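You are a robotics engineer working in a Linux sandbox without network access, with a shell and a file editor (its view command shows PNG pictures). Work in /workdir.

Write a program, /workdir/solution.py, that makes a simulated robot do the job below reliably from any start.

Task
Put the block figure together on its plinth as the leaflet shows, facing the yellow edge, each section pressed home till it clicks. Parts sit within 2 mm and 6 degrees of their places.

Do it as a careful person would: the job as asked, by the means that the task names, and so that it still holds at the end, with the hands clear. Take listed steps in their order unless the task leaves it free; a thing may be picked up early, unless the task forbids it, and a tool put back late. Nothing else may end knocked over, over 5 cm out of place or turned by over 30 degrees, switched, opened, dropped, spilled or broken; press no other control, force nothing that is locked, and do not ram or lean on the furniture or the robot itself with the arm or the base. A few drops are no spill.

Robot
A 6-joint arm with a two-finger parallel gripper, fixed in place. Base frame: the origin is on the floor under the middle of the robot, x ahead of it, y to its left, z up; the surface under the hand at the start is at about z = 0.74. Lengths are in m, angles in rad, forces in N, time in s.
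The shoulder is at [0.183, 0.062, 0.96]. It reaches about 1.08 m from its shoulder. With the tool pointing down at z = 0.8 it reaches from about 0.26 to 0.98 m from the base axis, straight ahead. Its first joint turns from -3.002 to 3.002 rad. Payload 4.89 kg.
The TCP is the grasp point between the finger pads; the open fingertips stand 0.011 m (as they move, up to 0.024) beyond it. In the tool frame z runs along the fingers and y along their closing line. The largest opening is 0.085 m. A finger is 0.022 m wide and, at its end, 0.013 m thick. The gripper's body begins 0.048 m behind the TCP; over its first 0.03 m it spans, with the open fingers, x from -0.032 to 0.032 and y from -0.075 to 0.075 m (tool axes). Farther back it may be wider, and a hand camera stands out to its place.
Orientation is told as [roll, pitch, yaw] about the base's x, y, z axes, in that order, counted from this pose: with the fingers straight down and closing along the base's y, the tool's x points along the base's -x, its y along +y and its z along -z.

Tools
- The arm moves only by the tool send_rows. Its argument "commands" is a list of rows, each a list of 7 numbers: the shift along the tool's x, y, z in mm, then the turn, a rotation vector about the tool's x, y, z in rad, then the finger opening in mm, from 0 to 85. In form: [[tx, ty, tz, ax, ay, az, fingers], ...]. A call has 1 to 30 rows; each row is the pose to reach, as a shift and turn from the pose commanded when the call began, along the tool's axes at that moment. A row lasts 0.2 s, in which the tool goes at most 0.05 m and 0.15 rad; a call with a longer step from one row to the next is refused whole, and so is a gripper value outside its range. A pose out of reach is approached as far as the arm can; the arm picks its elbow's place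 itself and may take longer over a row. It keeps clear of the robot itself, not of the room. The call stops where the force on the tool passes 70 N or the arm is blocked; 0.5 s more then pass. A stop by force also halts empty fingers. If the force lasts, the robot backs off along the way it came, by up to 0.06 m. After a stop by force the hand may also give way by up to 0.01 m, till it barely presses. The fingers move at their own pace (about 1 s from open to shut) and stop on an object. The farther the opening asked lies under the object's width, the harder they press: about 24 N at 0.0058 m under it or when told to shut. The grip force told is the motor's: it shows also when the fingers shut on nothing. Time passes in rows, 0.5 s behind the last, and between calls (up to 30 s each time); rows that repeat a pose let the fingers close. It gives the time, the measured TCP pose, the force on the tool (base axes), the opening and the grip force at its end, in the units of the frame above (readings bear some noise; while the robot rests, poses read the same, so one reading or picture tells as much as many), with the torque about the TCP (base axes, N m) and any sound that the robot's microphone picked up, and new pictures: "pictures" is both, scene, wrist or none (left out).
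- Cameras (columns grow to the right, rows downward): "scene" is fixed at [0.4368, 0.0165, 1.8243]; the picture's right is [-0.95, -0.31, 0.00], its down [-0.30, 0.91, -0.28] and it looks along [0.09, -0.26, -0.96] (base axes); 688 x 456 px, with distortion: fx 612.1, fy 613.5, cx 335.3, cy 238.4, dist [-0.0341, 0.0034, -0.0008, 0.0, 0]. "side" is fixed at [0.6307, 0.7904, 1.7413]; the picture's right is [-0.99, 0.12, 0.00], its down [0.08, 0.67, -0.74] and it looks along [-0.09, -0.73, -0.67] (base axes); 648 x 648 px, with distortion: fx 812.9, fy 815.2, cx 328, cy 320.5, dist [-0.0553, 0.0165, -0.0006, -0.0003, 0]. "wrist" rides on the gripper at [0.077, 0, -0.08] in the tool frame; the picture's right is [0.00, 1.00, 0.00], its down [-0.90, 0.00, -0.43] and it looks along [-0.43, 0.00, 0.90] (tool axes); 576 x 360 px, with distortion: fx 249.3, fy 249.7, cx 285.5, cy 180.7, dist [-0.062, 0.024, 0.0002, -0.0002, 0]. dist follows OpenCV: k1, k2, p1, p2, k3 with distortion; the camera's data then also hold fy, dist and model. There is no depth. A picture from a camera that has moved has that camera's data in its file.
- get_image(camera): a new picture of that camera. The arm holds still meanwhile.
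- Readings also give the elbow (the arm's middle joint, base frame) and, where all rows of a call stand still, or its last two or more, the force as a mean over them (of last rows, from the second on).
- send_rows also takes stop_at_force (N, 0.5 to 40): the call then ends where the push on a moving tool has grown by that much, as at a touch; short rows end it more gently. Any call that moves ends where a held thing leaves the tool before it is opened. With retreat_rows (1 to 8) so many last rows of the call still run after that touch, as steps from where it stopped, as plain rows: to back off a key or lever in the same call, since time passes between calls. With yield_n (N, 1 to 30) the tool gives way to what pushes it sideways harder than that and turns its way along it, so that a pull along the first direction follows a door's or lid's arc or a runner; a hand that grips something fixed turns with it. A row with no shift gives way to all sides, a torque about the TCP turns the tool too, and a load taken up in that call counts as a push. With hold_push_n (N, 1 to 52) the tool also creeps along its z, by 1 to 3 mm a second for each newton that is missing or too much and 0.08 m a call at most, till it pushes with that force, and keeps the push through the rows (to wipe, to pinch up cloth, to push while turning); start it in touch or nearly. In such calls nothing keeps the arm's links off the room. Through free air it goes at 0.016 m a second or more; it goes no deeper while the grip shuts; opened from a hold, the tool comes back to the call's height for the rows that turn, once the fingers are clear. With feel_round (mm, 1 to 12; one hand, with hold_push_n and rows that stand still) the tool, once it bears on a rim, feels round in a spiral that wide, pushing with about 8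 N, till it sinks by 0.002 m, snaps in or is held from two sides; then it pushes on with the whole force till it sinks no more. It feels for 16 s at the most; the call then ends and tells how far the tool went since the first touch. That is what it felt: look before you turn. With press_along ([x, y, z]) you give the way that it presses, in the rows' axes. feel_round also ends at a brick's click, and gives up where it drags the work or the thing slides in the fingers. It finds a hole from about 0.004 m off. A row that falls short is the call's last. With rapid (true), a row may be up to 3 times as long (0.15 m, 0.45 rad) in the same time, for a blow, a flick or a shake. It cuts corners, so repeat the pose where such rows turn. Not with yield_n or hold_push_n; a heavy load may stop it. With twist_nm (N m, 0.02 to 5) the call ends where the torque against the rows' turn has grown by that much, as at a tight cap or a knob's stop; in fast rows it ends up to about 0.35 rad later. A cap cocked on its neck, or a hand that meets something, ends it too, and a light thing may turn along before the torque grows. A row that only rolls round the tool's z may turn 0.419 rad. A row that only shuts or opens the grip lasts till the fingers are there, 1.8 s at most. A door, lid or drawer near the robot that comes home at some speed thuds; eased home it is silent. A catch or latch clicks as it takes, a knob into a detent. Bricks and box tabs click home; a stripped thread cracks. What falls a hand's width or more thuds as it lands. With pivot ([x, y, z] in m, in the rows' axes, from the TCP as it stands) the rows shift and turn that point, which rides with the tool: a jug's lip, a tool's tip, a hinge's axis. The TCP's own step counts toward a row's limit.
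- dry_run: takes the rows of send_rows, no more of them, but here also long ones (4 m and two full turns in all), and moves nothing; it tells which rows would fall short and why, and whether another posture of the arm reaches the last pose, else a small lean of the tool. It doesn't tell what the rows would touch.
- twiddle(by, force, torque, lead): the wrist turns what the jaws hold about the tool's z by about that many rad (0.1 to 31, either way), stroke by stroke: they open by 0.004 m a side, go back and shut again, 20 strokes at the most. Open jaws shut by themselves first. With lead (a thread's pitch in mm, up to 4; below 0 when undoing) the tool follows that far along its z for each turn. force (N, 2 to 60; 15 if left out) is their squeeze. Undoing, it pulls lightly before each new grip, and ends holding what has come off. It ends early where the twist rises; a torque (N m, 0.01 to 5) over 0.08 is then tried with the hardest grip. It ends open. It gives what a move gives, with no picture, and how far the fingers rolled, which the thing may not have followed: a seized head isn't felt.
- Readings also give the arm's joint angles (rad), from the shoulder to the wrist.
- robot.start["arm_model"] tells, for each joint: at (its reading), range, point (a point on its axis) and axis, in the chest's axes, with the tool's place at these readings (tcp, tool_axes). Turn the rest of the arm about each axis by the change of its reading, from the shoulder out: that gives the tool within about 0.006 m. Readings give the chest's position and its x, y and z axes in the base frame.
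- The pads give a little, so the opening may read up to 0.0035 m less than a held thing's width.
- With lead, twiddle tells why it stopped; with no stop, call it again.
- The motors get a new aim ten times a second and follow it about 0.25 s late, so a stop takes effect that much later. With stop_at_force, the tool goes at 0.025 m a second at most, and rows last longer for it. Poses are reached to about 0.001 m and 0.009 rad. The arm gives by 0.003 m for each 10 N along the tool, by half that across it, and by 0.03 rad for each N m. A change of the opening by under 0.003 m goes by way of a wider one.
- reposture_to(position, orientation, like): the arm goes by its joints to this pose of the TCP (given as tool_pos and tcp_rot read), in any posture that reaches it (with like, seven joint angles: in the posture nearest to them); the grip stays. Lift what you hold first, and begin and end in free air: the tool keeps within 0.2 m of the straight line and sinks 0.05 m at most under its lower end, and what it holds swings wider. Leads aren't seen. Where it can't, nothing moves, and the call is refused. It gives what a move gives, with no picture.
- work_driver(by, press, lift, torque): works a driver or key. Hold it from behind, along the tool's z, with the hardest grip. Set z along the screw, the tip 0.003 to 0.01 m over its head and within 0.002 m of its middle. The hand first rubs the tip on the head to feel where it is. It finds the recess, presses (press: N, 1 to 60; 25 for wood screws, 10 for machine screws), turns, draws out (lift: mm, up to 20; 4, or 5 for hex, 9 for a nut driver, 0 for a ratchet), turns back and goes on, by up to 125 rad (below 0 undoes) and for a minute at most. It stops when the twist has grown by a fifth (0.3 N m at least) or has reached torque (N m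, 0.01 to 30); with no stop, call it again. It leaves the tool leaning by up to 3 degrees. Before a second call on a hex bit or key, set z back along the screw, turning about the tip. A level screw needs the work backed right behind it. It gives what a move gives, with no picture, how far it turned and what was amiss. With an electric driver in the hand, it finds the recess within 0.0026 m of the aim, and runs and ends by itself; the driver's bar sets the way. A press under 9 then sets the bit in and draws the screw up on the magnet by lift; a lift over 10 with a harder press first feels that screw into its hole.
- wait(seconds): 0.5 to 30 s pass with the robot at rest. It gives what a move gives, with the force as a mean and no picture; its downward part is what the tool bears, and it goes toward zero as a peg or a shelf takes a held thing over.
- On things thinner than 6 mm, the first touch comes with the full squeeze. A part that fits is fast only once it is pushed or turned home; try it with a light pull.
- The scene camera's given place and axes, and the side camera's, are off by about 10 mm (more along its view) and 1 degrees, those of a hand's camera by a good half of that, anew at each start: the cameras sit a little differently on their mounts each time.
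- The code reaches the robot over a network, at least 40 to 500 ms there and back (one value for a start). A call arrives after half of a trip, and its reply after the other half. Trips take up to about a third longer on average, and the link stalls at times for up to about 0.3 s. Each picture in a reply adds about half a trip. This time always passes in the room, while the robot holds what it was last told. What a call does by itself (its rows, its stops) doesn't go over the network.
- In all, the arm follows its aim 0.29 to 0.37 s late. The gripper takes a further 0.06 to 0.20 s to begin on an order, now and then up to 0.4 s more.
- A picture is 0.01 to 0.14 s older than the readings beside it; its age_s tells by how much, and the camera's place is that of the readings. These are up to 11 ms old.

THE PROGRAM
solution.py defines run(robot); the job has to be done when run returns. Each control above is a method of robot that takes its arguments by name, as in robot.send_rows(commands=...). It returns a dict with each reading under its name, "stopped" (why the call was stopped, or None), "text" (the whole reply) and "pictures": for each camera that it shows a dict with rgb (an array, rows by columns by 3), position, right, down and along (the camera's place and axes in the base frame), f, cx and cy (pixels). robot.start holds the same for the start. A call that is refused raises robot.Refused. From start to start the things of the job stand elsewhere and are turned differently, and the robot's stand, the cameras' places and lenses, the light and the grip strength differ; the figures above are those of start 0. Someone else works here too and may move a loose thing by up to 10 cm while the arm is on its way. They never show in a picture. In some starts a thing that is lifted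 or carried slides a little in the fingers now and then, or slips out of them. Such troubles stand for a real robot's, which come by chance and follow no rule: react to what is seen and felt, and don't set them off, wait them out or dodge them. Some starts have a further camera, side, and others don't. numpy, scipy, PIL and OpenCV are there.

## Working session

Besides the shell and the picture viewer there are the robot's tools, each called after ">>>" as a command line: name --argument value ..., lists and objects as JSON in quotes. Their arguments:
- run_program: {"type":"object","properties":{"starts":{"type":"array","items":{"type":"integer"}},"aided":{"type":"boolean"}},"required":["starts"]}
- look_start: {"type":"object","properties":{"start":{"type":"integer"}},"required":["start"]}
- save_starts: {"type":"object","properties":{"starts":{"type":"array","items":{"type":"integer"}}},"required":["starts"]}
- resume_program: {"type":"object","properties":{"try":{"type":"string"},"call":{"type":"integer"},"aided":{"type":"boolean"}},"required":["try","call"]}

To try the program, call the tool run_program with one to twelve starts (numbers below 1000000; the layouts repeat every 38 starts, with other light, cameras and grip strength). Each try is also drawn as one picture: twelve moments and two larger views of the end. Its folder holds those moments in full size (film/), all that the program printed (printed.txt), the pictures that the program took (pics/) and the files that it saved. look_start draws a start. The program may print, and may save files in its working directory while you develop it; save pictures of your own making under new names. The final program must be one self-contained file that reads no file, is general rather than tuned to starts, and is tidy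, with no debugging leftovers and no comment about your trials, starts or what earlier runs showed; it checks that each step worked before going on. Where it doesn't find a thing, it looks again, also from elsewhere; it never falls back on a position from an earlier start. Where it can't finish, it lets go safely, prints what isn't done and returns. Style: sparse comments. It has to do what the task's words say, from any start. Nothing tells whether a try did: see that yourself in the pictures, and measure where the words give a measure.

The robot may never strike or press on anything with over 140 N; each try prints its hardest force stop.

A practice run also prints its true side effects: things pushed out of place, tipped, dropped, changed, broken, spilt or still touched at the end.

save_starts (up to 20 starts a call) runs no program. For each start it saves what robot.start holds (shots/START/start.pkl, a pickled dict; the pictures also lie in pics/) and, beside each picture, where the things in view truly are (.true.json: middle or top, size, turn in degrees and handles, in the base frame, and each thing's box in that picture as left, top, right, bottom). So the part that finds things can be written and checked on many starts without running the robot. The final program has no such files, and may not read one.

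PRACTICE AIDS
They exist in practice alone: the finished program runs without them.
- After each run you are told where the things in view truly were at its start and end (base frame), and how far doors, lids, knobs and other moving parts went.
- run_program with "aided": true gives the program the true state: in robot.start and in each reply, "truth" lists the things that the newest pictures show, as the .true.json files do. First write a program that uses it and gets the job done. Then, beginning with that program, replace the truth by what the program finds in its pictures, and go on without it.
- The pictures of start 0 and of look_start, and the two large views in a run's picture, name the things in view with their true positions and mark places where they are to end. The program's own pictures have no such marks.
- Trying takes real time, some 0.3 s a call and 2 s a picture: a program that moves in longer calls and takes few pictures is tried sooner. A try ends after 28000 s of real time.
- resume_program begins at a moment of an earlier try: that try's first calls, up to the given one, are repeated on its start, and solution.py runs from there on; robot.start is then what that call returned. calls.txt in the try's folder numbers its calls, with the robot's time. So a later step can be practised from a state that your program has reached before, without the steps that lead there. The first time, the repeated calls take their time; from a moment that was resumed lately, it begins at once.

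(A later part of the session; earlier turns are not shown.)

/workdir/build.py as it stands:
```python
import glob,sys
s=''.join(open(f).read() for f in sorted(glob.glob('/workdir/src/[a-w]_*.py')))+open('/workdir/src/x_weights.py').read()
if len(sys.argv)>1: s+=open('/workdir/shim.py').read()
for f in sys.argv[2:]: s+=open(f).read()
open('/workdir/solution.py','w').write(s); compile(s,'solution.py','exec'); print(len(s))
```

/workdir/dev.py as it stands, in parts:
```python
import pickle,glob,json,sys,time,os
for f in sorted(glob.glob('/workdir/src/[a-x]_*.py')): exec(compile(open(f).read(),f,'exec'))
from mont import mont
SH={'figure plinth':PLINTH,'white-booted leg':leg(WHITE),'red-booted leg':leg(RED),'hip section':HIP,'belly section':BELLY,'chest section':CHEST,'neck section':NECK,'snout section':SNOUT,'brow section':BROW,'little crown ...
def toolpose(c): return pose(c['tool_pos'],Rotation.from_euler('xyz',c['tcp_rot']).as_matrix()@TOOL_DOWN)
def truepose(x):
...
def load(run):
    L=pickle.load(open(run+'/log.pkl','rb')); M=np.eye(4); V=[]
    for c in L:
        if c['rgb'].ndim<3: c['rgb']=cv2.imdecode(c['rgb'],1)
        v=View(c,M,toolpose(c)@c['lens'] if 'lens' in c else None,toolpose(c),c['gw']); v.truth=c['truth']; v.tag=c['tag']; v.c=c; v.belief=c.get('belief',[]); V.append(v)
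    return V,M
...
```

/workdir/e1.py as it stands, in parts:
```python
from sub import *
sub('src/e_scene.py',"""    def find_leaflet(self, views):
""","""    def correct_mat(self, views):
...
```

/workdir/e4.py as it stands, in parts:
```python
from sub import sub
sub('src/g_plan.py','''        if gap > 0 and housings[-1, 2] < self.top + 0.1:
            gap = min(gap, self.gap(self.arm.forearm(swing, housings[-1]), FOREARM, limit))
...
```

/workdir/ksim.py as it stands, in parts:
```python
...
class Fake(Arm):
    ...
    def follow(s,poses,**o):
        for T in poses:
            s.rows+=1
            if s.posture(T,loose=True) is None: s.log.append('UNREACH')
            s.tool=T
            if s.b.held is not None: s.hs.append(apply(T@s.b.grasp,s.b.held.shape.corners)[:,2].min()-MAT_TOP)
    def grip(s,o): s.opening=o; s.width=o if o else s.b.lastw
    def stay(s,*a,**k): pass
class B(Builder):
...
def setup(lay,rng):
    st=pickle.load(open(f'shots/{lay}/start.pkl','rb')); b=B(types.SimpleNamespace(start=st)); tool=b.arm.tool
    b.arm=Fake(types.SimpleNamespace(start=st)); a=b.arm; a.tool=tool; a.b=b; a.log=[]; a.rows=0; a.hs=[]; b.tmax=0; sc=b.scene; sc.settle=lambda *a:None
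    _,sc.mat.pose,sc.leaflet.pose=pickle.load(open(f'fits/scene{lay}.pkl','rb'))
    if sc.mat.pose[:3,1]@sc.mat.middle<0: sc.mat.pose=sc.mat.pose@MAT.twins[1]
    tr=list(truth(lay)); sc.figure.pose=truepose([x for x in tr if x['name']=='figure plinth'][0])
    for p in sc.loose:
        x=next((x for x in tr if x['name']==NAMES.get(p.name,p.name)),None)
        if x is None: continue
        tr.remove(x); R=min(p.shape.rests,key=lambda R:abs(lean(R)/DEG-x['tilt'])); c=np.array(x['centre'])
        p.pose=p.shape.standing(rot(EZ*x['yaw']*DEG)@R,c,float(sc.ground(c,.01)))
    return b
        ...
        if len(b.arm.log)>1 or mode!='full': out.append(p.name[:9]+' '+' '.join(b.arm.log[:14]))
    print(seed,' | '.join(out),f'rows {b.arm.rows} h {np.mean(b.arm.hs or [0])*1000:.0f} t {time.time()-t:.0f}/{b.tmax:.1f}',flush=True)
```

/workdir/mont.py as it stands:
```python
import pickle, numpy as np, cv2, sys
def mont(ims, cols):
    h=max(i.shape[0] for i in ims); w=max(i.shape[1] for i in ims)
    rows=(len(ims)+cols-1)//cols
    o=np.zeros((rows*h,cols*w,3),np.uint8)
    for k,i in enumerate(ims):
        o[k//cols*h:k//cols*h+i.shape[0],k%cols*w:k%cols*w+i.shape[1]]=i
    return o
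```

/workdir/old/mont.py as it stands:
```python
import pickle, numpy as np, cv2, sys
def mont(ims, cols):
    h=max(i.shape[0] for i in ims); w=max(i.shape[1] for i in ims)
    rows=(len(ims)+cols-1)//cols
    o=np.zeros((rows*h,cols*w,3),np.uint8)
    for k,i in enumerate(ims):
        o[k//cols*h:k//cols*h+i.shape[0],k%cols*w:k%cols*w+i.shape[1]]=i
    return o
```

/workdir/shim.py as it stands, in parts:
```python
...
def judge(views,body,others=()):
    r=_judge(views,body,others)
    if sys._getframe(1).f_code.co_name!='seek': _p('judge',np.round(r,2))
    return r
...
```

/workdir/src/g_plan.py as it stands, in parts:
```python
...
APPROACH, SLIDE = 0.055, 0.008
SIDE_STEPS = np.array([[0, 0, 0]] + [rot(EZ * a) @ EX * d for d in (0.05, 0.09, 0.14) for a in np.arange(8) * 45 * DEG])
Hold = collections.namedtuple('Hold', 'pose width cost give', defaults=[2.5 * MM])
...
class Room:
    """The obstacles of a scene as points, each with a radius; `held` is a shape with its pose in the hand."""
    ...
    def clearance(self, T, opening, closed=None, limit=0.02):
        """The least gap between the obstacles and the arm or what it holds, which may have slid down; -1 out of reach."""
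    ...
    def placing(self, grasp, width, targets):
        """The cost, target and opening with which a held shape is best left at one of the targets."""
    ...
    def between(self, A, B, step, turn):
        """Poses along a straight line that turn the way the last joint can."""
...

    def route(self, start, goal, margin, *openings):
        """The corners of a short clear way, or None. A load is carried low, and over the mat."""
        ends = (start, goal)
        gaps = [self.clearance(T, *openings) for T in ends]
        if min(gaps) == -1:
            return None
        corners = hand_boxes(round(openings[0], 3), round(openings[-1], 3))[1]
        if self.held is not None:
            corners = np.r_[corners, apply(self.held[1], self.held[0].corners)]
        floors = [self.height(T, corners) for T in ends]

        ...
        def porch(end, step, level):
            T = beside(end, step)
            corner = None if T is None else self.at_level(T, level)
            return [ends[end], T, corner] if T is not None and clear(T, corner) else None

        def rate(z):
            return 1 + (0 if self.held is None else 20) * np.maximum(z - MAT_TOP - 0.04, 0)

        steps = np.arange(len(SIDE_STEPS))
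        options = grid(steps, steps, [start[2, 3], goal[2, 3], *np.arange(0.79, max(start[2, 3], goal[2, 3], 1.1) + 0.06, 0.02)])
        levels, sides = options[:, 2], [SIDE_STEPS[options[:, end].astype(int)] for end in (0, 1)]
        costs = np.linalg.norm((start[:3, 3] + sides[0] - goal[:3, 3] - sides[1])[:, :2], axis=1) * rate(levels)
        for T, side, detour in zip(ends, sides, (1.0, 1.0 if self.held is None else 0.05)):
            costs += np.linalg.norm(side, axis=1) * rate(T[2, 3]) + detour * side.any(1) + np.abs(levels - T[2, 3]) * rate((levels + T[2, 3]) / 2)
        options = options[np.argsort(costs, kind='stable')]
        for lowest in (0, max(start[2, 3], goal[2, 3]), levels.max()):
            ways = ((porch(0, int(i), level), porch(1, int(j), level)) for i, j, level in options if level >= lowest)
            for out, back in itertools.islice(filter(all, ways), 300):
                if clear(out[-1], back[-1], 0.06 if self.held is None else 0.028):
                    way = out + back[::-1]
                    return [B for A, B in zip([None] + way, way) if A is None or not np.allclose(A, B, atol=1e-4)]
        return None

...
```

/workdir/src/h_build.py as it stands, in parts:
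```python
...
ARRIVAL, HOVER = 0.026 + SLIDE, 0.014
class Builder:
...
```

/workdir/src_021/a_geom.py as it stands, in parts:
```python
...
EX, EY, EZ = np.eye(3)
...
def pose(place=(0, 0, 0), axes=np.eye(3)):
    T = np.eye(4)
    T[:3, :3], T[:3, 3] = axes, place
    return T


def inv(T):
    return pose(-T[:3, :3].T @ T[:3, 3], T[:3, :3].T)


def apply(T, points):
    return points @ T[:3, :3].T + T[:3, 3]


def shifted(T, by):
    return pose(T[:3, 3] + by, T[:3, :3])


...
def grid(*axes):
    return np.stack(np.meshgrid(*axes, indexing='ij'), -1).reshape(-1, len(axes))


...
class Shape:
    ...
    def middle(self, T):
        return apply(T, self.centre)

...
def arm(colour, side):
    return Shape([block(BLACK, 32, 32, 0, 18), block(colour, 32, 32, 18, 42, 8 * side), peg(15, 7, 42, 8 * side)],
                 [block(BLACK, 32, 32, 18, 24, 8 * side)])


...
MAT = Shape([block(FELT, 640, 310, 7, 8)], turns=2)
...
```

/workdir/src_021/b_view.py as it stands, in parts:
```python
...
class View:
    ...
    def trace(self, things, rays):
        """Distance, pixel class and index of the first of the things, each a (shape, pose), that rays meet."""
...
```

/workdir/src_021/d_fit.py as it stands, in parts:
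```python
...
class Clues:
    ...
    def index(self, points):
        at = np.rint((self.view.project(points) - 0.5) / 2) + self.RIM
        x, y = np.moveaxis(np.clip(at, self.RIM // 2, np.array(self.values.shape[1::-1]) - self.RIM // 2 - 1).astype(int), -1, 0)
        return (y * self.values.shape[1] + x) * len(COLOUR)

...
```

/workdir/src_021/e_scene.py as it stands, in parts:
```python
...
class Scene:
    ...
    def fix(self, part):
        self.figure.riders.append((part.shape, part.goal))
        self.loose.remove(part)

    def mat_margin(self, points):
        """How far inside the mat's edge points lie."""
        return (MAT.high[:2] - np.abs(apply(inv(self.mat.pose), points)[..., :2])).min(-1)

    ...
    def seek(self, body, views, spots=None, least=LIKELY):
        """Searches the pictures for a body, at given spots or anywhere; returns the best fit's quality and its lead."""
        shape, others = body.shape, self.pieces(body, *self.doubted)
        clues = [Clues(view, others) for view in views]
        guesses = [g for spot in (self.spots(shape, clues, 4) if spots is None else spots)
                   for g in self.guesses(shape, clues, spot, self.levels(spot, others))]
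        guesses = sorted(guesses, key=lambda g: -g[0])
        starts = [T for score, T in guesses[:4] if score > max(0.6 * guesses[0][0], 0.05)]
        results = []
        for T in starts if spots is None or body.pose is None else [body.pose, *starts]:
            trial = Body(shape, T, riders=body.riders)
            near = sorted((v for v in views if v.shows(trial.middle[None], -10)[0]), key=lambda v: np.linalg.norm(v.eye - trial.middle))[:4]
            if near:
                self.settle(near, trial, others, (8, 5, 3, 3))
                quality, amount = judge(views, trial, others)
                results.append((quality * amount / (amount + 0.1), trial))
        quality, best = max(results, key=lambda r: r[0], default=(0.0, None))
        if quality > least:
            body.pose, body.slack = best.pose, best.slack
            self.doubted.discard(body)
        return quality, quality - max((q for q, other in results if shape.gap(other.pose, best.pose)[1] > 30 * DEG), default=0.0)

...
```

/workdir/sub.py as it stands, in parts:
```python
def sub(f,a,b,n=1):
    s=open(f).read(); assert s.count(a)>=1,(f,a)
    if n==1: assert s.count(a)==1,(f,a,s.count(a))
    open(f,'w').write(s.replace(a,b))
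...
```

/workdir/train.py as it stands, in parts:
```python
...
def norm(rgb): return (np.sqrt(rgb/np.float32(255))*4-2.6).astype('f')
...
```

```bash
cd /workdir && sed -n '492,586p' runs/032_start170/trace.txt | grep -v "settled\|rows \|agreement\|align\|judge" | cut -c1-160; cat src/d_fit.py | sed -n '1,140p'
```

```text
  > track_figure  t 531.1 cpu 84
    True err [-0.9 -0.5 -0.1] yaw -0.3 tilt 0.1/0
  > find_in left ear t 531.1 cpu 85
      seek left ear [0. 0.] flat 
      seek left ear [0. 0.] flat 
  > survey  t 540.4 cpu 86
  > track_figure  t 569.3 cpu 88
    True err [-1.3 -0.1 -0.1] yaw -0.2 tilt 0.2/0
    seek white-sleeved arm [0.48 0.48] flat 
    seek red-sleeved arm [0.66 0.66] flat err [-0.3 -0.3 -0.2] yaw -0.9 tilt 0.0/0
    seek little crown [0.69 0.69] flat err [-0.5  0.2 -0. ] yaw -0.5 tilt 0.0/0
    seek white hand [0.65 0.16] free err [ 0.3  0.8 -1.4] yaw -1.0 tilt 15.2/15
    seek red hand [0.53 0.53] flat 
    seek left ear [0. 0.] flat 
    seek right ear [0. 0.] flat 
    seek white-sleeved arm [0.48 0.48] free !!err [-2.5 -1.2  7.4] yaw -0.8 tilt 2.3/0
    seek red hand [0.53 0.53] flat err [-0.9  0.   0. ] yaw -0.8 tilt 0.0/0
    seek left ear [0. 0.] flat 
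    seek right ear [0. 0.] flat 
  > find_in left ear t 581.5 cpu 97
      seek left ear [0. 0.] flat 
      seek left ear [0.59 0.59] flat err [-0.1  0.6  0. ] yaw 1.2 tilt 90.0/90
> fit left ear t 597.5 cpu 99
  > pick left ear t 597.5 cpu 99
    > inspect left ear t 597.5 cpu 99
        seek left ear [0.69 0.69] flat err [0.  0.3 0. ] yaw 11.7 tilt 90.0/90
    > choose_hold left ear t 601.0 cpu 100
      hold [ 0. 19. 17.] [ 0.   -0.97 -0.26] cam [ 0.  -0.3  1. ] w 24 open 38 slant 15 cost 0.96
  > install left ear t 616.1 cpu 101
  > set_down t 616.1 cpu 101
    > gauge t 616.1 cpu 101
      imprint 660 moved [ 0. -0.  0.] 0.0 like 0.98 
      grasp [-12.   -0.   22.4] err [-0.5 -0.4  0.6] yaw -71.2 tilt 90.1/90
    > gauge t 624.0 cpu 102
      imprint 660 moved [ 0.8  0.  -0.8] 0.6 like 0.54 
      grasp [-11.2  -0.   21.6] err [-0.7 -0.9  1.5] yaw 0.0 tilt 18.7/18
    > let_go  t 629.9 cpu 103
> search right ear t 632.9 cpu 103
  > survey  t 632.9 cpu 103
  > track_figure  t 660.8 cpu 105
    True err [-0.8 -0.3 -0.1] yaw -0.2 tilt 0.2/0
  > find_in right ear t 660.8 cpu 106
      seek right ear [0.59 0.59] flat 
      seek right ear [0.72 0.72] flat err [0.2 0.3 0. ] yaw 0.9 tilt 0.0/0


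# ---------------------------------------------------------------- fitting shapes to pictures

FREE = np.array([0.02, 0.02, 0.02, 0.4, 0.4, 0.4])
FLAT = np.array([0.02, 0.02, 0.0001, 0.001, 0.001, 0.4])
MOUNT = np.array([0.006, 0.006, 0.008, 0.012, 0.012, 0.012])


class Body:
    """A shape at a pose, with the shapes fixed on it; `slack` is how freely a fit may move it along and about `axes`."""

    def __init__(self, shape, T=None, slack=FREE, axes=np.eye(3), riders=()):
        self.shape, self.pose, self.slack, self.axes, self.riders = shape, T, slack, axes, list(riders)

    @property
    def middle(self):
        return self.shape.middle(self.pose)

    @property
    def pieces(self):
        return [] if self.pose is None else [(self.shape, self.pose)] + [(s, self.pose @ T) for s, T in self.riders]


def pieces_of(bodies, *but):
    return [piece for body in bodies if body not in but for piece in body.pieces]


def find_edges(view, body, others, window):
    """Looks across the body's outline for the change of class: points on it, pixels found, ways and strengths."""
    pieces, found = body.pieces, []
    for i, (shape, T) in enumerate(pieces):
        to = shape.middle(T) - view.eye
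        if to @ view.camera[:3, 2] > 0.5 * np.linalg.norm(to) - shape.radius:
            local, *rest = view.outline(shape, T, pieces[:i] + pieces[i + 1:] + others)
            found.append((apply(T, local), *rest))
    if not any(len(f[0]) for f in found):
        return None
    points, pixels, way, inner, outer = map(np.concatenate, zip(*found))
    steps = np.arange(-window - 2, window + 3)
    line = pixels[:, None] + way[:, None] * steps[:, None]
    own = view.support(line, inner[:, None])
    backdrop = (COLOUR[outer] == OTHER) | (COLOUR[outer] >= FELT)
    contrast = own - np.where(backdrop[:, None], 1 - own, view.support(line, outer[:, None]))
    fall = (contrast[:, :-5] + contrast[:, 1:-4] + contrast[:, 2:-3] - contrast[:, 3:-2] - contrast[:, 4:-1] - contrast[:, 5:]) / 5
    at = steps[2:-3] + 0.5
    best, rows = (fall * np.exp(-0.5 * (at / window) ** 2)).argmax(1), np.arange(len(fall))
    before, after = contrast[rows, best + 2], contrast[rows, best + 3]
    offset = at[best] + np.clip(before / np.maximum(before - after, 0.02) - 0.5, -1, 1)
    return points, pixels + way * offset[:, None], way, np.clip(fall[rows, best], 0, 1), offset


def refine(views, bodies, others=(), windows=(6, 4, 3), calibrate=False):
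    """Moves the bodies, and on request the views' shared camera mount, till their outlines lie on the pictures' edges."""
    anchors, mount = [body.pose for body in bodies], views[0].mount
    for window in windows:
        seen = []
        for view, (i, body) in itertools.product(views, enumerate(bodies)):
            edges = find_edges(view, body, pieces_of(bodies, body) + list(others), window)
            if edges is not None:
                seen.append((view, i, apply(inv(body.pose), edges[0]), *edges[1:4]))
        for _ in range(3):
            H, g = np.zeros((6 * len(bodies) + 6,) * 2), np.zeros(6 * len(bodies) + 6)
            for view, i, local, pixels, way, strength in seen:
                camera, world = view.camera, apply(bodies[i].pose, local)
                p = apply(inv(camera), world)
                error = np.sum((view.pixels(p) - pixels) * way, 1)
                a = way * view.focal / p[:, 2:]
                a = np.c_[a, -np.sum(a * p[:, :2], 1) / p[:, 2]]
                b = a @ camera[:3, :3].T
                J = np.c_[b, np.cross(world - bodies[i].middle, b), -a, -np.cross(p, a)]
                weighted = J.T * (strength ** 2 / (1 + (3 * error / window) ** 2) / 3)
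                at = np.r_[6 * i:6 * i + 6, -6:0]
                H[np.ix_(at, at)] += weighted @ J
                g[at] += weighted @ error
            for i, (body, anchor) in enumerate(zip(bodies, anchors)):
                J = np.kron(np.eye(2), body.axes.T) / body.slack[:, None]
                H[6 * i:6 * i + 6, 6 * i:6 * i + 6] += J.T @ J
                g[6 * i:6 * i + 6] += J.T @ J @ np.r_[body.middle - body.shape.middle(anchor), rotvec(body.pose @ inv(anchor))]
            H[-6:, -6:] += np.diag(1 / MOUNT ** 2)
            g[-6:] += np.r_[mount[:3, 3], rotvec(mount)] / MOUNT ** 2
            n = len(g) if calibrate else len(g) - 6
            steps = -np.linalg.solve(H[:n, :n], g[:n]).reshape(-1, 6)
            for body, step in zip(bodies, steps):
                body.pose = pose(body.middle + step[:3], rot(step[3:])) @ shifted(body.pose, -body.middle)
            if calibrate:
                mount[:] = mount @ pose(steps[-1, :3], rot(steps[-1, 3:]))


def coverage(view, shape, T, others=()):
    """The area of a shape that a picture should show, and that area weighted by agreement from -1 to 1."""
    corners = view.project(apply(T, shape.corners))
    low, high = np.maximum(corners.min(0), 0), np.minimum(corners.max(0), view.size - 1)
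    if (high - low).min() < 3:
        return np.zeros(2)
    step = max(1.5, np.sqrt(np.prod(high - low) / 1200))
    pixels = grid(*[np.arange(a, b, step) for a, b in zip(low, high)])
    rays = view.rays(pixels)
    distance, kinds, owner = view.trace([(shape, T), *others], rays)
    mine = (owner == 0) & (view.hand_distance(rays) > distance)
    area = (step * distance[mine] / view.focal[0]) ** 2 * (rays[mine] @ view.camera[:3, 2]) ** 3
    return np.array([area.sum(), area @ (2 * view.support(pixels[mine], kinds[mine]) - 1)])


def judge(views, body, others=()):
    """How well the pictures bear a body out, from about 0 to 1, and how many whole views of it they amount to."""
    pieces, others = body.pieces, list(others)
    area, agreed = sum(coverage(view, *piece, pieces[:i] + pieces[i + 1:] + others)
                       for view in views for i, piece in enumerate(pieces))
    edges = [e for e in (find_edges(view, body, others, 3) for view in views) if e is not None]
    if area <= 0 or not edges:
        return 0.0, 0.0
    strength, offset = (np.concatenate([e[k] for e in edges]) for k in (3, 4))
    sharp = np.sum(strength * np.exp(-0.5 * (offset / 1.3) ** 2)) / np.sum(np.maximum(strength, 0.35))
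    return 0.6 * agreed / area + 0.4 * sharp, area / sum(shape.areas.sum() / 4 for shape, _ in pieces)


class Clues:
    """A view's evidence from -1 to 1 that neither the fingers nor the known things account for."""
    RIM = 40

    def __init__(self, view, known=()):
        self.view = view
        height, width = view.evidence.shape[:2]
        rays = view.rays(grid(np.arange(0, height, 2), np.arange(0, width, 2))[:, ::-1] * 2 + 1.5)

        def spread(marks):
            return cv2.dilate(marks.reshape((height + 1) // 2, (width + 1) // 2, -1).repeat(2, 0).repeat(2, 1), None)[:height, :width]

        expected = spread(np.eye(len(COLOUR), dtype=np.uint8)[view.trace(known, rays)[1]])
        explained = np.clip((view.evidence * expected)[..., 1:].max(-1, keepdims=True) / np.float32(150) - np.float32(0.4), 0, 1)
        values = (view.evidence / np.float32(127.5) - np.float32(0.75)) * (1 - explained) - np.float32(0.25)
        values[spread(np.isfinite(view.hand_distance(rays)).astype(np.uint8)) > 0] = 0
        self.values = np.pad(values, ((self.RIM,) * 2, (self.RIM,) * 2, (0, 0)))

    def index(self, points):
        at = np.rint((self.view.project(points) - 0.5) / 2) + self.RIM
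        x, y = np.moveaxis(np.clip(at, self.RIM // 2, np.array(self.values.shape[1::-1]) - self.RIM // 2 - 1).astype(int), -1, 0)
        return (y * self.values.shape[1] + x) * len(COLOUR)
```

```bash
cd /workdir && cat > t15.py <<'EOF'
from dev import *
import types
L=pickle.load(open('runs/032_start170/log.pkl','rb'))
c=L[65]; st=pickle.load(open('shots/18/start.pkl','rb')); b=Builder(types.SimpleNamespace(start=st)); sc=b.scene
parts=[p for s in sc.steps for p in s]; bel=dict(c['belief']); sc.mat.pose=c['mat']; sc.leaflet.pose=c['leaflet']; sc.figure.pose=bel['figure plinth']
for p in parts[:c['done']]: sc.fix(p)
for p in sc.loose: p.pose=bel[p.name]
p=parts[8]; p.pose=None; b.held=p; b.grasp=c['grasp']; start=shifted(toolpose(c),EZ*.025)
b.arm.state=dict(b.arm.state,gripper_width=c['gw'])
seats=[T for T in b.seats(p)]; _,target,op=Room(sc,b.arm).placing(b.grasp,c['gw'],seats); seat=inv(sc.figure.pose)@target
goal=sc.figure.pose@shifted(seat,np.array([.25*seat[0,3],0,ARRIVAL]))@inv(b.grasp)
room=b.room; way=room.route(start,goal,.016,c['gw'],c['gw']); M=inv(sc.mat.pose)
print('mat',MAT.high,'plinth',apply(M,sc.figure.middle).round(3))
rows=[T for A,B in zip(way,way[1:]) for T in room.between(A,B,.022,.13)+[B]]
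print([apply(M,T[:3,3]).round(3).tolist() for T in way],len(rows)); print([apply(M,T[:3,3]).round(3).tolist() for T in rows[25:31]])
print('floor',apply(M,np.array([.484,-.069,.74])))
EOF
python3 t15.py
```

```text
mat [0.32  0.155 0.008] plinth [ 0.013 -0.108  0.025]
[[-0.338, -0.166, 0.055], [-0.338, -0.166, 0.19], [-0.057, -0.087, 0.19], [-0.057, -0.087, 0.252], [0.007, -0.151, 0.252]] 37
[[-0.057, -0.087, 0.19], [-0.057, -0.087, 0.19], [-0.057, -0.087, 0.211], [-0.057, -0.087, 0.232], [-0.057, -0.087, 0.252], [-0.057, -0.087, 0.252]]
floor [-6.47826527e-02 -3.13843016e-01  5.87257526e-06]
```

```bash
cd /workdir && cat >> t15.py <<'EOF'
print('goal axes',(M@goal)[:3,:3].round(2).tolist(),'start',(M@start)[:3,:3].round(2).tolist())
for s in SIDE_STEPS[1:]:
    T=shifted(goal,s); out=[]
    for z in (goal[2,3],.95,.91,.87,.83,.81):
        U=shifted(T,EZ*(z-T[2,3])); out.append(round(room.clearance(U,c['gw'],c['gw'])*1000))
    print(apply(M,T[:3,3]).round(2),round(sc.mat_margin(T[:3,3]),3),out)
for q in sc.loose:
    if q.pose is not None: print(q.name,apply(M,q.middle).round(3))
EOF
python3 t15.py | tail -33
```

```text
[[-0.057, -0.087, 0.19], [-0.057, -0.087, 0.19], [-0.057, -0.087, 0.211], [-0.057, -0.087, 0.232], [-0.057, -0.087, 0.252], [-0.057, -0.087, 0.252]]
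floor [-6.47826527e-02 -3.13843016e-01  5.87257526e-06]
goal axes [[-0.13, -0.99, 0.0], [-0.99, 0.13, -0.0], [0.0, -0.0, -1.0]] start [[0.85, 0.53, -0.0], [0.53, -0.85, -0.0], [-0.0, -0.0, -1.0]]
[-0.03 -0.12  0.25] 0.039 [20, -2, -6, -15, -20, -29]
[-0.04 -0.15  0.25] 0.004 [20, 7, -1, -15, -19, -19]
[-0.03 -0.19  0.25] -0.031 [20, 20, 4, -7, -14, -15]
[ 0.01 -0.2   0.25] -0.046 [20, 20, 4, 2, -11, -11]
[ 0.04 -0.19  0.25] -0.031 [20, 15, 11, -6, -15, -15]
[ 0.06 -0.15  0.25] 0.004 [20, 0, -3, -15, -19, -19]
[ 0.04 -0.12  0.25] 0.039 [20, -3, -7, -15, -22, -39]
[ 0.01 -0.1   0.25] 0.054 [16, -2, -6, -15, -30, -40]
[-0.06 -0.09  0.25] 0.068 [20, 20, 4, -11, -14, -15]
[-0.08 -0.15  0.25] 0.004 [20, 20, 20, -9, -4, -9]
[-0.06 -0.21  0.25] -0.06 [20, 20, 20, 20, 10, 3]
[ 0.01 -0.24  0.25] -0.086 [20, 20, 20, 20, 20, 16]
[ 0.07 -0.21  0.25] -0.06 [20, 20, 20, 19, 0, -10]
[ 0.1  -0.15  0.25] 0.004 [20, 20, 19, -10, -14, -10]
[ 0.07 -0.09  0.25] 0.068 [20, 5, 0, -15, -15, -16]
[ 0.01 -0.06  0.25] 0.094 [17, -3, -5, -15, -30, -40]
[-0.09 -0.05  0.25] 0.103 [20, 20, 20, 12, 12, 12]
[-0.13 -0.15  0.25] 0.004 [20, 20, 20, 20, 20, 20]
[-0.09 -0.25  0.25] -0.095 [20, 20, 20, 20, 20, 20]
[ 0.01 -0.29  0.25] -0.136 [20, 20, 20, 20, 20, 20]
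[ 0.11 -0.25  0.25] -0.095 [20, 20, 20, 20, 20, 20]
[ 0.15 -0.15  0.25] 0.004 [20, 20, 20, 20, 19, 12]
[ 0.11 -0.05  0.25] 0.103 [20, 20, 20, -6, -4, -6]
[ 0.01 -0.01  0.25] 0.144 [20, 20, 4, 2, -13, -15]
white-sleeved arm [ 0.122 -0.105  0.034]
red-sleeved arm [-0.079  0.015  0.034]
little crown [-0.209  0.132  0.02 ]
white hand [-0.334  0.106  0.02 ]
red hand [ 0.28  -0.142  0.023]
right ear [ 0.141 -0.185  0.012]
```

```bash
cd /workdir && cat > t16.py <<'EOF'
from dev import *
import re
N={'left ear':'figure ear','right ear':'figure ear','white hand':'white figure hand','red hand':'red figure hand'}
for f in sorted(glob.glob('runs/*/trace.txt')):
    t=open(f).read()
    if 'left the tool' not in t or not os.path.exists(f[:-9]+'log.pkl'): continue
    try: L=pickle.load(open(f[:-9]+'log.pkl','rb'))
    except Exception: continue
    for m in re.finditer('left the tool',t):
        a=re.findall(r'pic (\d+) ',t[:m.start()]); b=re.findall(r'pic (\d+) ',t[m.start():m.start()+3000])
        if not a or not b: continue
        c0,c1=L[int(a[-1])],L[int(b[0])]
        name=c0.get('held')
        if not name or not c1.get('truth') or 'mat' not in c1: continue
        M=inv(c1['mat']); line=t[m.start():t.index('\n',m.start())]
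        tr=None
        for c in L[int(b[0]):int(b[0])+4]:
            x=[x for x in c['truth'] if x['name']==N.get(name,name)]
            if x: tr=x; break
        row=re.findall(r'rows (\d+) .* stopped in row (\d+)',t[t.rfind('\n',0,m.start()):m.start()])
        print(f[5:-10],name[:8],row,'thud' in line,'look',apply(M,np.array(c1['tool_pos'])).round(2)[:2],'true',[apply(M,np.array(x['centre'])).round(2).tolist() for x in tr or []],'plinth',apply(M,dict(c1['belief'])['figure plinth'][:3,3]).round(2)[:2],'from',apply(M,np.array(c0['tool_pos'])).round(2))
EOF
python3 t16.py 2>&1 | cut -c1-210
```

```text
016_start86 little c [('30', '10')] False look [0.13 0.03] true [[0.15, 0.04, 0.02]] plinth [ 0.01 -0.11] from [0.13 0.04 0.03]
016_start86 red-slee [('24', '1')] False look [-0.14 -0.11] true [[-0.09, -0.11, 0.03]] plinth [ 0.01 -0.11] from [-0.14 -0.11  0.06]
019_start142 brow sec [('30', '8')] False look [-0.32  0.01] true [[-0.36, 0.08, 0.02]] plinth [-0.   -0.07] from [-0.35  0.08  0.03]
019_start142 brow sec [('30', '30')] True look [-0.06  0.  ] true [[-0.08, 0.01, 0.02]] plinth [-0.   -0.07] from [-0.35  0.07  0.04]
019_start142 left ear [('27', '10')] False look [-0.13 -0.14] true [[-0.17, -0.14, 0.02], [0.27, -0.15, 0.02]] plinth [ 0.   -0.07] from [-0.13 -0.15  0.04]
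019_start143 left ear [('25', '21')] True look [-0.15 -0.07] true [[-0.19, -0.07, 0.02], [0.2, -0.17, 0.01]] plinth [ 0.   -0.07] from [-0.26 -0.11  0.04]
019_start143 left ear [('27', '24')] True look [-0.13 -0.07] true [[-0.14, -0.07, 0.02], [0.2, -0.17, 0.01]] plinth [ 0.   -0.07] from [-0.19 -0.07  0.04]
019_start143 red-slee [('18', '18')] True look [ 0.17 -0.11] true [[0.17, -0.17, 0.03]] plinth [ 0.   -0.07] from [-0.36 -0.01  0.05]
019_start144 hip sect [('12', '9')] False look [ 0.09 -0.04] true [[0.15, -0.05, 0.02]] plinth [ 0.   -0.07] from [ 0.15 -0.03  0.03]
019_start149 white-sl [('30', '27')] True look [-0.11 -0.12] true [[-0.09, -0.11, 0.03]] plinth [-0.03 -0.03] from [ 0.12 -0.17  0.04]
019_start155 snout se [('22', '9')] False look [0.14 0.  ] true [[0.13, 0.0, 0.02]] plinth [-0.   -0.07] from [0.14 0.   0.03]
019_start155 right ea [('30', '13')] False look [ 0.24 -0.12] true [[-0.04, -0.07, 0.2], [0.3, -0.11, 0.02]] plinth [-0.   -0.07] from [ 0.31 -0.17  0.04]
023_start170 red-slee [('23', '17')] True look [-0.01  0.02] true [[0.0, 0.04, 0.03]] plinth [ 0.01 -0.11] from [-0.08  0.02  0.05]
032_start170 brow sec [('22', '19')] False look [-0.17 -0.07] true [[-0.18, -0.05, 0.02]] plinth [ 0.01 -0.11] from [-0.23 -0.01  0.04]
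032_start170 left ear [('30', '30')] True look [-0.06 -0.1 ] true [[-0.06, -0.31, -0.73], [0.14, -0.18, 0.01]] plinth [ 0.01 -0.11] from [-0.34 -0.17  0.03]
032_start179 brow sec [('23', '8')] False look [ 0.13 -0.01] true [[0.13, -0.02, 0.03]] plinth [-0.05 -0.09] from [ 0.13 -0.02  0.04]
032_start179 red hand [('30', '28')] True look [ 0.01 -0.02] true [[0.06, -0.05, 0.02]] plinth [-0.05 -0.09] from [ 0.07 -0.1   0.04]
```

```bash
cd /workdir && cp -r src src_032 && cat > e6.py <<'EOF'
from sub import sub,between
between('src/g_plan.py','        def rate(z):','        options = options[np.argsort(costs','''        steps = np.arange(len(SIDE_STEPS))
        options = grid(steps, steps, [start[2, 3], goal[2, 3], *np.arange(0.79, max(start[2, 3], goal[2, 3], 1.1) + 0.06, 0.02)])
        levels, sides = options[:, 2], SIDE_STEPS[options[:, :2].astype(int)]
        tracks = np.array([start[:3, 3], goal[:3, 3]]).repeat(3, 0) + sides.repeat(3, 1) * np.c_[[0, 1, 1, 1, 1, 0]]
        tracks[:, 2:4, 2] = levels[:, None]
        legs = np.diff(tracks, axis=1)
        rates = np.mean([self.hazard(tracks[:, :-1] + s * legs) for s in (0.1, 0.3, 0.5, 0.7, 0.9)], 0)
        costs = np.sum(np.linalg.norm(legs, axis=2) * rates, 1) + sides.any(2).sum(1) * (1.0 if self.held is None else 0.15)
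''')
sub('src/g_plan.py','''    def route(self, start, goal, margin, *openings):
        """The corners of a short clear way, or None. A load is carried low, and over the mat."""
''','''    def hazard(self, places):
        """What a metre of way costs: with a load, the more the higher it is and the nearer to the table's front edge."""
        if self.held is None:
            return np.ones(places.shape[:-1])
        _, y, z = np.moveaxis(apply(inv(self.scene.mat.pose), places), -1, 0)
        return 1 + 20 * np.maximum(z - 0.048, 0) + 60 * np.exp(-np.maximum(y + MAT.high[1] + 0.04, 0) / (0.014 + 0.2 * z))

    def route(self, start, goal, margin, *openings):
        """The corners of a cheap and clear way, or None."""
''')
sub('src/g_plan.py','for d in (0.05, 0.09, 0.14) for a','for d in (0.05, 0.09, 0.13, 0.18) for a')
sub('src/e_scene.py','''                quality, amount = judge(views, trial, others)
                results.append((quality * amount / (amount + 0.1), trial))
''','''                if not any(twin is shape and np.linalg.norm(shape.middle(U) - trial.middle) < 0.018 for twin, U in others):
                    quality, amount = judge(views, trial, others)
                    results.append((quality * amount / (amount + 0.1), trial))
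''')
sub('ksim.py','''            if s.b.held is not None: s.hs.append(''','''            if s.b.held is not None:
                _,y,z=apply(inv(s.b.scene.mat.pose),T[:3,3]); s.off+=.5*np.exp(-max(y+.195,0)/(.014+.2*z))
            if s.b.held is not None: s.hs.append(''')
sub('ksim.py','a.hs=[];','a.hs=[]; a.off=0;')
sub('ksim.py',"f'rows {b.arm.rows} h","f'rows {b.arm.rows} held {len(b.arm.hs)} off {b.arm.off/max(len(b.arm.hs),1)*100:.1f}% h")
EOF
python3 e6.py; grep -n "^def apply" -A3 src/a_geom.py; python3 t15.py | head -3
mkdir -p old2 && sed "s#/workdir/src/#/workdir/src_032/#" dev.py > old2/dev.py && cp ksim.py old2/ && cp mont.py truth.py old2/
export OPENBLAS_NUM_THREADS=1 MALLOC_TRIM_THRESHOLD_=1000000000 MALLOC_MMAP_THRESHOLD_=33554432 MALLOC_TOP_PAD_=67108864
python3 ksim.py full 10 20 > o1.txt & python3 old2/ksim.py full 10 20 > o2.txt; wait; cat o1.txt; echo; cat o2.txt
```

```text
42:def apply(T, points):
43-    return points @ T[:3, :3].T + T[:3, 3]
44-
45-
mat [0.32  0.155 0.008] plinth [ 0.013 -0.108  0.025]
[[-0.338, -0.166, 0.055], [-0.338, -0.166, 0.11], [-0.12, -0.024, 0.11], [-0.12, -0.024, 0.252], [0.007, -0.151, 0.252]] 41
[[-0.12, -0.024, 0.171], [-0.12, -0.024, 0.191], [-0.12, -0.024, 0.212], [-0.12, -0.024, 0.232], [-0.12, -0.024, 0.252], [-0.12, -0.024, 0.252]]
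10 red-sleev z15 >90 x45 >0 y15 rows 1470 held 838 off 5.7% h 97 t 30/4.6
11 red-boote y45 >0 y0 rows 1403 held 803 off 2.4% h 105 t 33/5.6
12 EARLY brow s:y25 >0 rows 1475 held 865 off 3.2% h 100 t 27/2.3
13  rows 1324 held 770 off 5.4% h 109 t 40/6.3
14 red-sleev y0 >0 y0 rows 1477 held 872 off 7.3% h 108 t 58/7.1
15 left ear x15 >18 y0 rows 1417 held 823 off 3.1% h 103 t 35/4.2
16  rows 1377 held 810 off 3.9% h 93 t 25/1.9
17 white-sle x15 >0 y15 | white han x45 >0 y0 rows 1470 held 855 off 5.3% h 106 t 35/3.4
18 right ear x45 >0 y0 rows 1494 held 871 off 5.9% h 102 t 37/3.3
19 red-sleev x15 >0 y15 rows 1389 held 805 off 4.4% h 108 t 38/4.1

10 red-sleev z15 >90 x45 >0 y15 rows 1441 held 809 off 7.0% h 99 t 21/1.7
11 red-boote y45 >0 y0 rows 1380 held 780 off 3.5% h 105 t 28/4.8
12 EARLY brow s:y25 >0 rows 1425 held 815 off 5.0% h 104 t 24/2.4
13  rows 1288 held 734 off 6.4% h 111 t 24/1.6
14 red-sleev y0 >0 y0 rows 1429 held 824 off 10.5% h 115 t 56/6.8
15 left ear x15 >18 y0 rows 1395 held 801 off 3.7% h 104 t 24/1.7
16  rows 1327 held 760 off 5.6% h 100 t 21/1.1
17 white-sle x15 >0 y15 | white han x45 >0 y0 rows 1452 held 837 off 6.6% h 107 t 26/1.5
18 right ear x45 >0 y0 rows 1445 held 822 off 7.5% h 109 t 29/0.8
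19 red-sleev x15 >0 y15 rows 1368 held 784 off 5.0% h 108 t 32/2.8
```

```bash
cd /workdir && python3 build.py dev && cd /tmp && python3 -c "import runpy; print(runpy.run_path('/workdir/solution.py')['run'])"
```

```text
239953
<function run at 0x7f111ce0d440>
```

>>> run_program --starts '[170,169,143,171]' --aided true

```text
start 170: the program ran to its end; ended at 866 s after 401 calls; force stops 0; side effects: none; picture: runs/033_start170/film.png
truly, at the start (base frame, m): figure plinth middle [0.576, -0.269, 0.765], turned -52.0 degrees; white-booted leg middle [0.979, -0.082, 0.763], turned 151.0 degrees; red-booted leg middle [0.397, -0.376, 0.771], turned -162.0 degrees; hip section middle [0.448, -0.519, 0.762], turned -2.0 degrees; belly section middle [0.863, -0.112, 0.762], turned 145.0 degrees; chest section middle [0.721, -0.396, 0.765], turned -141.0 degrees; neck section middle [0.52, -0.621, 0.762], turned 73.0 degrees; snout section middle [0.6, -0.493, 0.762], turned -15.0 degrees; brow section middle [0.81, -0.167, 0.765], turned 126.0 degrees; little crown middle [0.902, -0.281, 0.76], turned -7.0 degrees; figure ear middle [0.78, 0.019, 0.752], turned 77.0 degrees; figure ear middle [0.43, -0.306, 0.752], turned -64.0 degrees; white-sleeved arm middle [0.499, -0.349, 0.774], turned -133.0 degrees; red-sleeved arm middle [0.727, -0.291, 0.774], turned 46.0 degrees; white figure hand middle [0.973, -0.173, 0.759], turned -86.0 degrees; red figure hand middle [0.363, -0.435, 0.763], turned 177.0 degrees
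truly, at the end (base frame, m): figure plinth middle [0.576, -0.269, 0.765], turned -52.0 degrees; white-booted leg middle [0.555, -0.255, 0.795], turned -53.0 degrees; red-booted leg middle [0.584, -0.293, 0.795], turned -52.0 degrees; hip section middle [0.576, -0.269, 0.822], turned -53.0 degrees; belly section middle [0.576, -0.269, 0.84], turned 128.0 degrees; chest section middle [0.576, -0.269, 0.861], turned -52.0 degrees; neck section middle [0.576, -0.269, 0.882], turned 128.0 degrees; snout section middle [0.573, -0.272, 0.9], turned -52.0 degrees; brow section middle [0.576, -0.269, 0.921], turned -52.0 degrees; little crown middle [0.576, -0.269, 0.941], turned -52.0 degrees; figure ear middle [0.598, -0.297, 0.941], turned -52.0 degrees; figure ear middle [0.554, -0.241, 0.941], turned -142.0 degrees; white-sleeved arm middle [0.534, -0.215, 0.894], turned -52.0 degrees; red-sleeved arm middle [0.617, -0.323, 0.894], turned -53.0 degrees; white figure hand middle [0.532, -0.212, 0.926], turned -52.0 degrees; red figure hand middle [0.62, -0.326, 0.926], turned 128.0 degrees
The figure is complete.
t 865.9 cpu 165 pics 106

start 169: the program ran to its end; ended at 955 s after 415 calls; force stops 0; side effects: none; picture: runs/033_start169/film.png
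truly, at the start (base frame, m): figure plinth middle [0.677, -0.257, 0.765], turned 110.0 degrees; white-booted leg middle [0.807, -0.061, 0.771], turned 116.0 degrees; red-booted leg middle [0.526, -0.43, 0.771], turned 125.0 degrees; hip section middle [0.652, -0.656, 0.76], turned 165.0 degrees; belly section middle [0.868, -0.161, 0.762], turned -50.0 degrees; chest section middle [0.792, -0.396, 0.765], turned -141.0 degrees; neck section middle [0.514, -0.566, 0.762], turned 27.0 degrees; snout section middle [0.687, -0.547, 0.762], turned 111.0 degrees; brow section middle [1.022, -0.199, 0.765], turned -12.0 degrees; little crown middle [0.899, -0.257, 0.76], turned 39.0 degrees; figure ear middle [0.846, -0.291, 0.76], turned 159.0 degrees; figure ear middle [0.49, -0.36, 0.76], turned -48.0 degrees; white-sleeved arm middle [0.918, -0.354, 0.774], turned 66.0 degrees; red-sleeved arm middle [0.891, 0.007, 0.766], turned -30.0 degrees; white figure hand middle [0.7, -0.098, 0.752], turned 61.0 degrees; red figure hand middle [0.829, -0.202, 0.763], turned 135.0 degrees
truly, at the end (base frame, m): figure plinth middle [0.677, -0.257, 0.765], turned 110.0 degrees; white-booted leg middle [0.693, -0.277, 0.795], turned 110.0 degrees; red-booted leg middle [0.677, -0.232, 0.795], turned 111.0 degrees; hip section middle [0.678, -0.257, 0.822], turned 110.0 degrees; belly section middle [0.678, -0.257, 0.84], turned -70.0 degrees; chest section middle [0.678, -0.257, 0.861], turned 110.0 degrees; neck section middle [0.678, -0.257, 0.882], turned 111.0 degrees; snout section middle [0.681, -0.255, 0.9], turned 110.0 degrees; brow section middle [0.678, -0.257, 0.921], turned 111.0 degrees; little crown middle [0.678, -0.257, 0.941], turned -70.0 degrees;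 figure ear middle [0.69, -0.29, 0.941], turned -160.0 degrees; figure ear middle [0.665, -0.223, 0.941], turned 20.0 degrees; white-sleeved arm middle [0.701, -0.32, 0.894], turned 111.0 degrees; red-sleeved arm middle [0.654, -0.193, 0.894], turned 111.0 degrees; white figure hand middle [0.703, -0.324, 0.926], turned -70.0 degrees; red figure hand middle [0.652, -0.189, 0.925], turned 112.0 degrees
The figure is complete.
t 954.8 cpu 162 pics 110

start 143: the program ran to its end; ended at 1108 s after 500 calls; force stops 0; side effects: none; picture: runs/033_start143/film.png
truly, at the start (base frame, m): figure plinth middle [0.682, -0.357, 0.765], turned -135.0 degrees; white-booted leg middle [0.618, -0.283, 0.768], turned -30.0 degrees; red-booted leg middle [0.449, -0.511, 0.771], turned -74.0 degrees; hip section middle [0.684, -0.628, 0.762], turned 99.0 degrees; belly section middle [0.928, -0.314, 0.762], turned -60.0 degrees; chest section middle [0.621, -0.482, 0.765], turned -52.0 degrees; neck section middle [0.537, -0.355, 0.758], turned -122.0 degrees; snout section middle [0.605, -0.737, 0.761], turned 42.0 degrees; brow section middle [1.021, -0.263, 0.765], turned -95.0 degrees; little crown middle [0.807, -0.093, 0.757], turned 100.0 degrees; figure ear middle [0.841, -0.141, 0.76], turned -133.0 degrees; figure ear middle [0.465, -0.429, 0.752], turned 107.0 degrees; white-sleeved arm middle [0.815, -0.33, 0.774], turned -29.0 degrees; red-sleeved arm middle [0.984, -0.14, 0.76], turned 35.0 degrees; white figure hand middle [0.849, -0.521, 0.761], turned 2.0 degrees; red figure hand middle [0.709, -0.222, 0.763], turned 14.0 degrees
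truly, at the end (base frame, m): figure plinth middle [0.681, -0.357, 0.765], turned -136.0 degrees; white-booted leg middle [0.693, -0.334, 0.795], turned -135.0 degrees; red-booted leg middle [0.659, -0.368, 0.795], turned -135.0 degrees; hip section middle [0.681, -0.357, 0.822], turned -136.0 degrees; belly section middle [0.681, -0.357, 0.84], turned 44.0 degrees; chest section middle [0.681, -0.357, 0.861], turned -136.0 degrees; neck section middle [0.681, -0.357, 0.882], turned -136.0 degrees; snout section middle [0.679, -0.354, 0.9], turned -136.0 degrees; brow section middle [0.681, -0.357, 0.921], turned -136.0 degrees; little crown middle [0.681, -0.357, 0.941], turned -46.0 degrees; figure ear middle [0.707, -0.332, 0.941], turned 44.0 degrees; figure ear middle [0.655, -0.382, 0.941], turned -46.0 degrees; white-sleeved arm middle [0.73, -0.31, 0.894], turned -136.0 degrees; red-sleeved arm middle [0.632, -0.404, 0.894], turned -136.0 degrees; white figure hand middle [0.733, -0.307, 0.926], turned 45.0 degrees; red figure hand middle [0.63, -0.407, 0.925], turned 44.0 degrees
Trying again with the white hand: the carry was cut short.
Trying again with the red hand: the carry was cut short.
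The figure is complete.
t 1107.8 cpu 206 pics 134

start 171: the program ran to its end; ended at 1029 s after 415 calls; force stops 0; side effects: none; picture: runs/033_start171/film.png
truly, at the start (base frame, m): figure plinth middle [0.581, -0.218, 0.765], turned -44.0 degrees; white-booted leg middle [0.827, -0.052, 0.771], turned -106.0 degrees; red-booted leg middle [0.404, -0.28, 0.767], turned -44.0 degrees; hip section middle [0.489, -0.456, 0.762], turned -45.0 degrees; belly section middle [0.957, -0.075, 0.759], turned -100.0 degrees; chest section middle [0.762, -0.204, 0.765], turned -135.0 degrees; neck section middle [0.547, -0.327, 0.762], turned 82.0 degrees; snout section middle [0.564, -0.529, 0.762], turned -9.0 degrees; brow section middle [0.9, 0.029, 0.757], turned -67.0 degrees; little crown middle [0.849, -0.234, 0.76], turned 4.0 degrees; figure ear middle [0.659, -0.296, 0.76], turned 88.0 degrees; figure ear middle [0.413, -0.358, 0.76], turned -178.0 degrees; white-sleeved arm middle [0.68, -0.459, 0.774], turned 156.0 degrees; red-sleeved arm middle [1.017, -0.168, 0.766], turned 56.0 degrees; white figure hand middle [0.579, -0.383, 0.763], turned 8.0 degrees; red figure hand middle [0.457, -0.238, 0.76], turned -54.0 degrees
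truly, at the end (base frame, m): figure plinth middle [0.581, -0.217, 0.765], turned -44.0 degrees; white-booted leg middle [0.558, -0.206, 0.795], turned -44.0 degrees; red-booted leg middle [0.592, -0.24, 0.795], turned -44.0 degrees; hip section middle [0.581, -0.217, 0.822], turned -44.0 degrees; belly section middle [0.581, -0.217, 0.84], turned -43.0 degrees; chest section middle [0.581, -0.217, 0.861], turned -44.0 degrees; neck section middle [0.581, -0.217, 0.882], turned -44.0 degrees; snout section middle [0.578, -0.22, 0.9], turned -45.0 degrees; brow section middle [0.581, -0.217, 0.921], turned -44.0 degrees; little crown middle [0.581, -0.217, 0.941], turned -44.0 degrees; figure ear middle [0.555, -0.193, 0.941], turned -134.0 degrees; figure ear middle [0.607, -0.242, 0.941], turned 136.0 degrees; white-sleeved arm middle [0.532, -0.17, 0.894], turned -44.0 degrees; red-sleeved arm middle [0.63, -0.265, 0.894], turned -44.0 degrees; white figure hand middle [0.529, -0.167, 0.926], turned -44.0 degrees; red figure hand middle [0.633, -0.268, 0.925], turned -44.0 degrees
Trying again with the hip section: the carry was cut short.
The figure is complete.
t 1028.5 cpu 170 pics 109
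```

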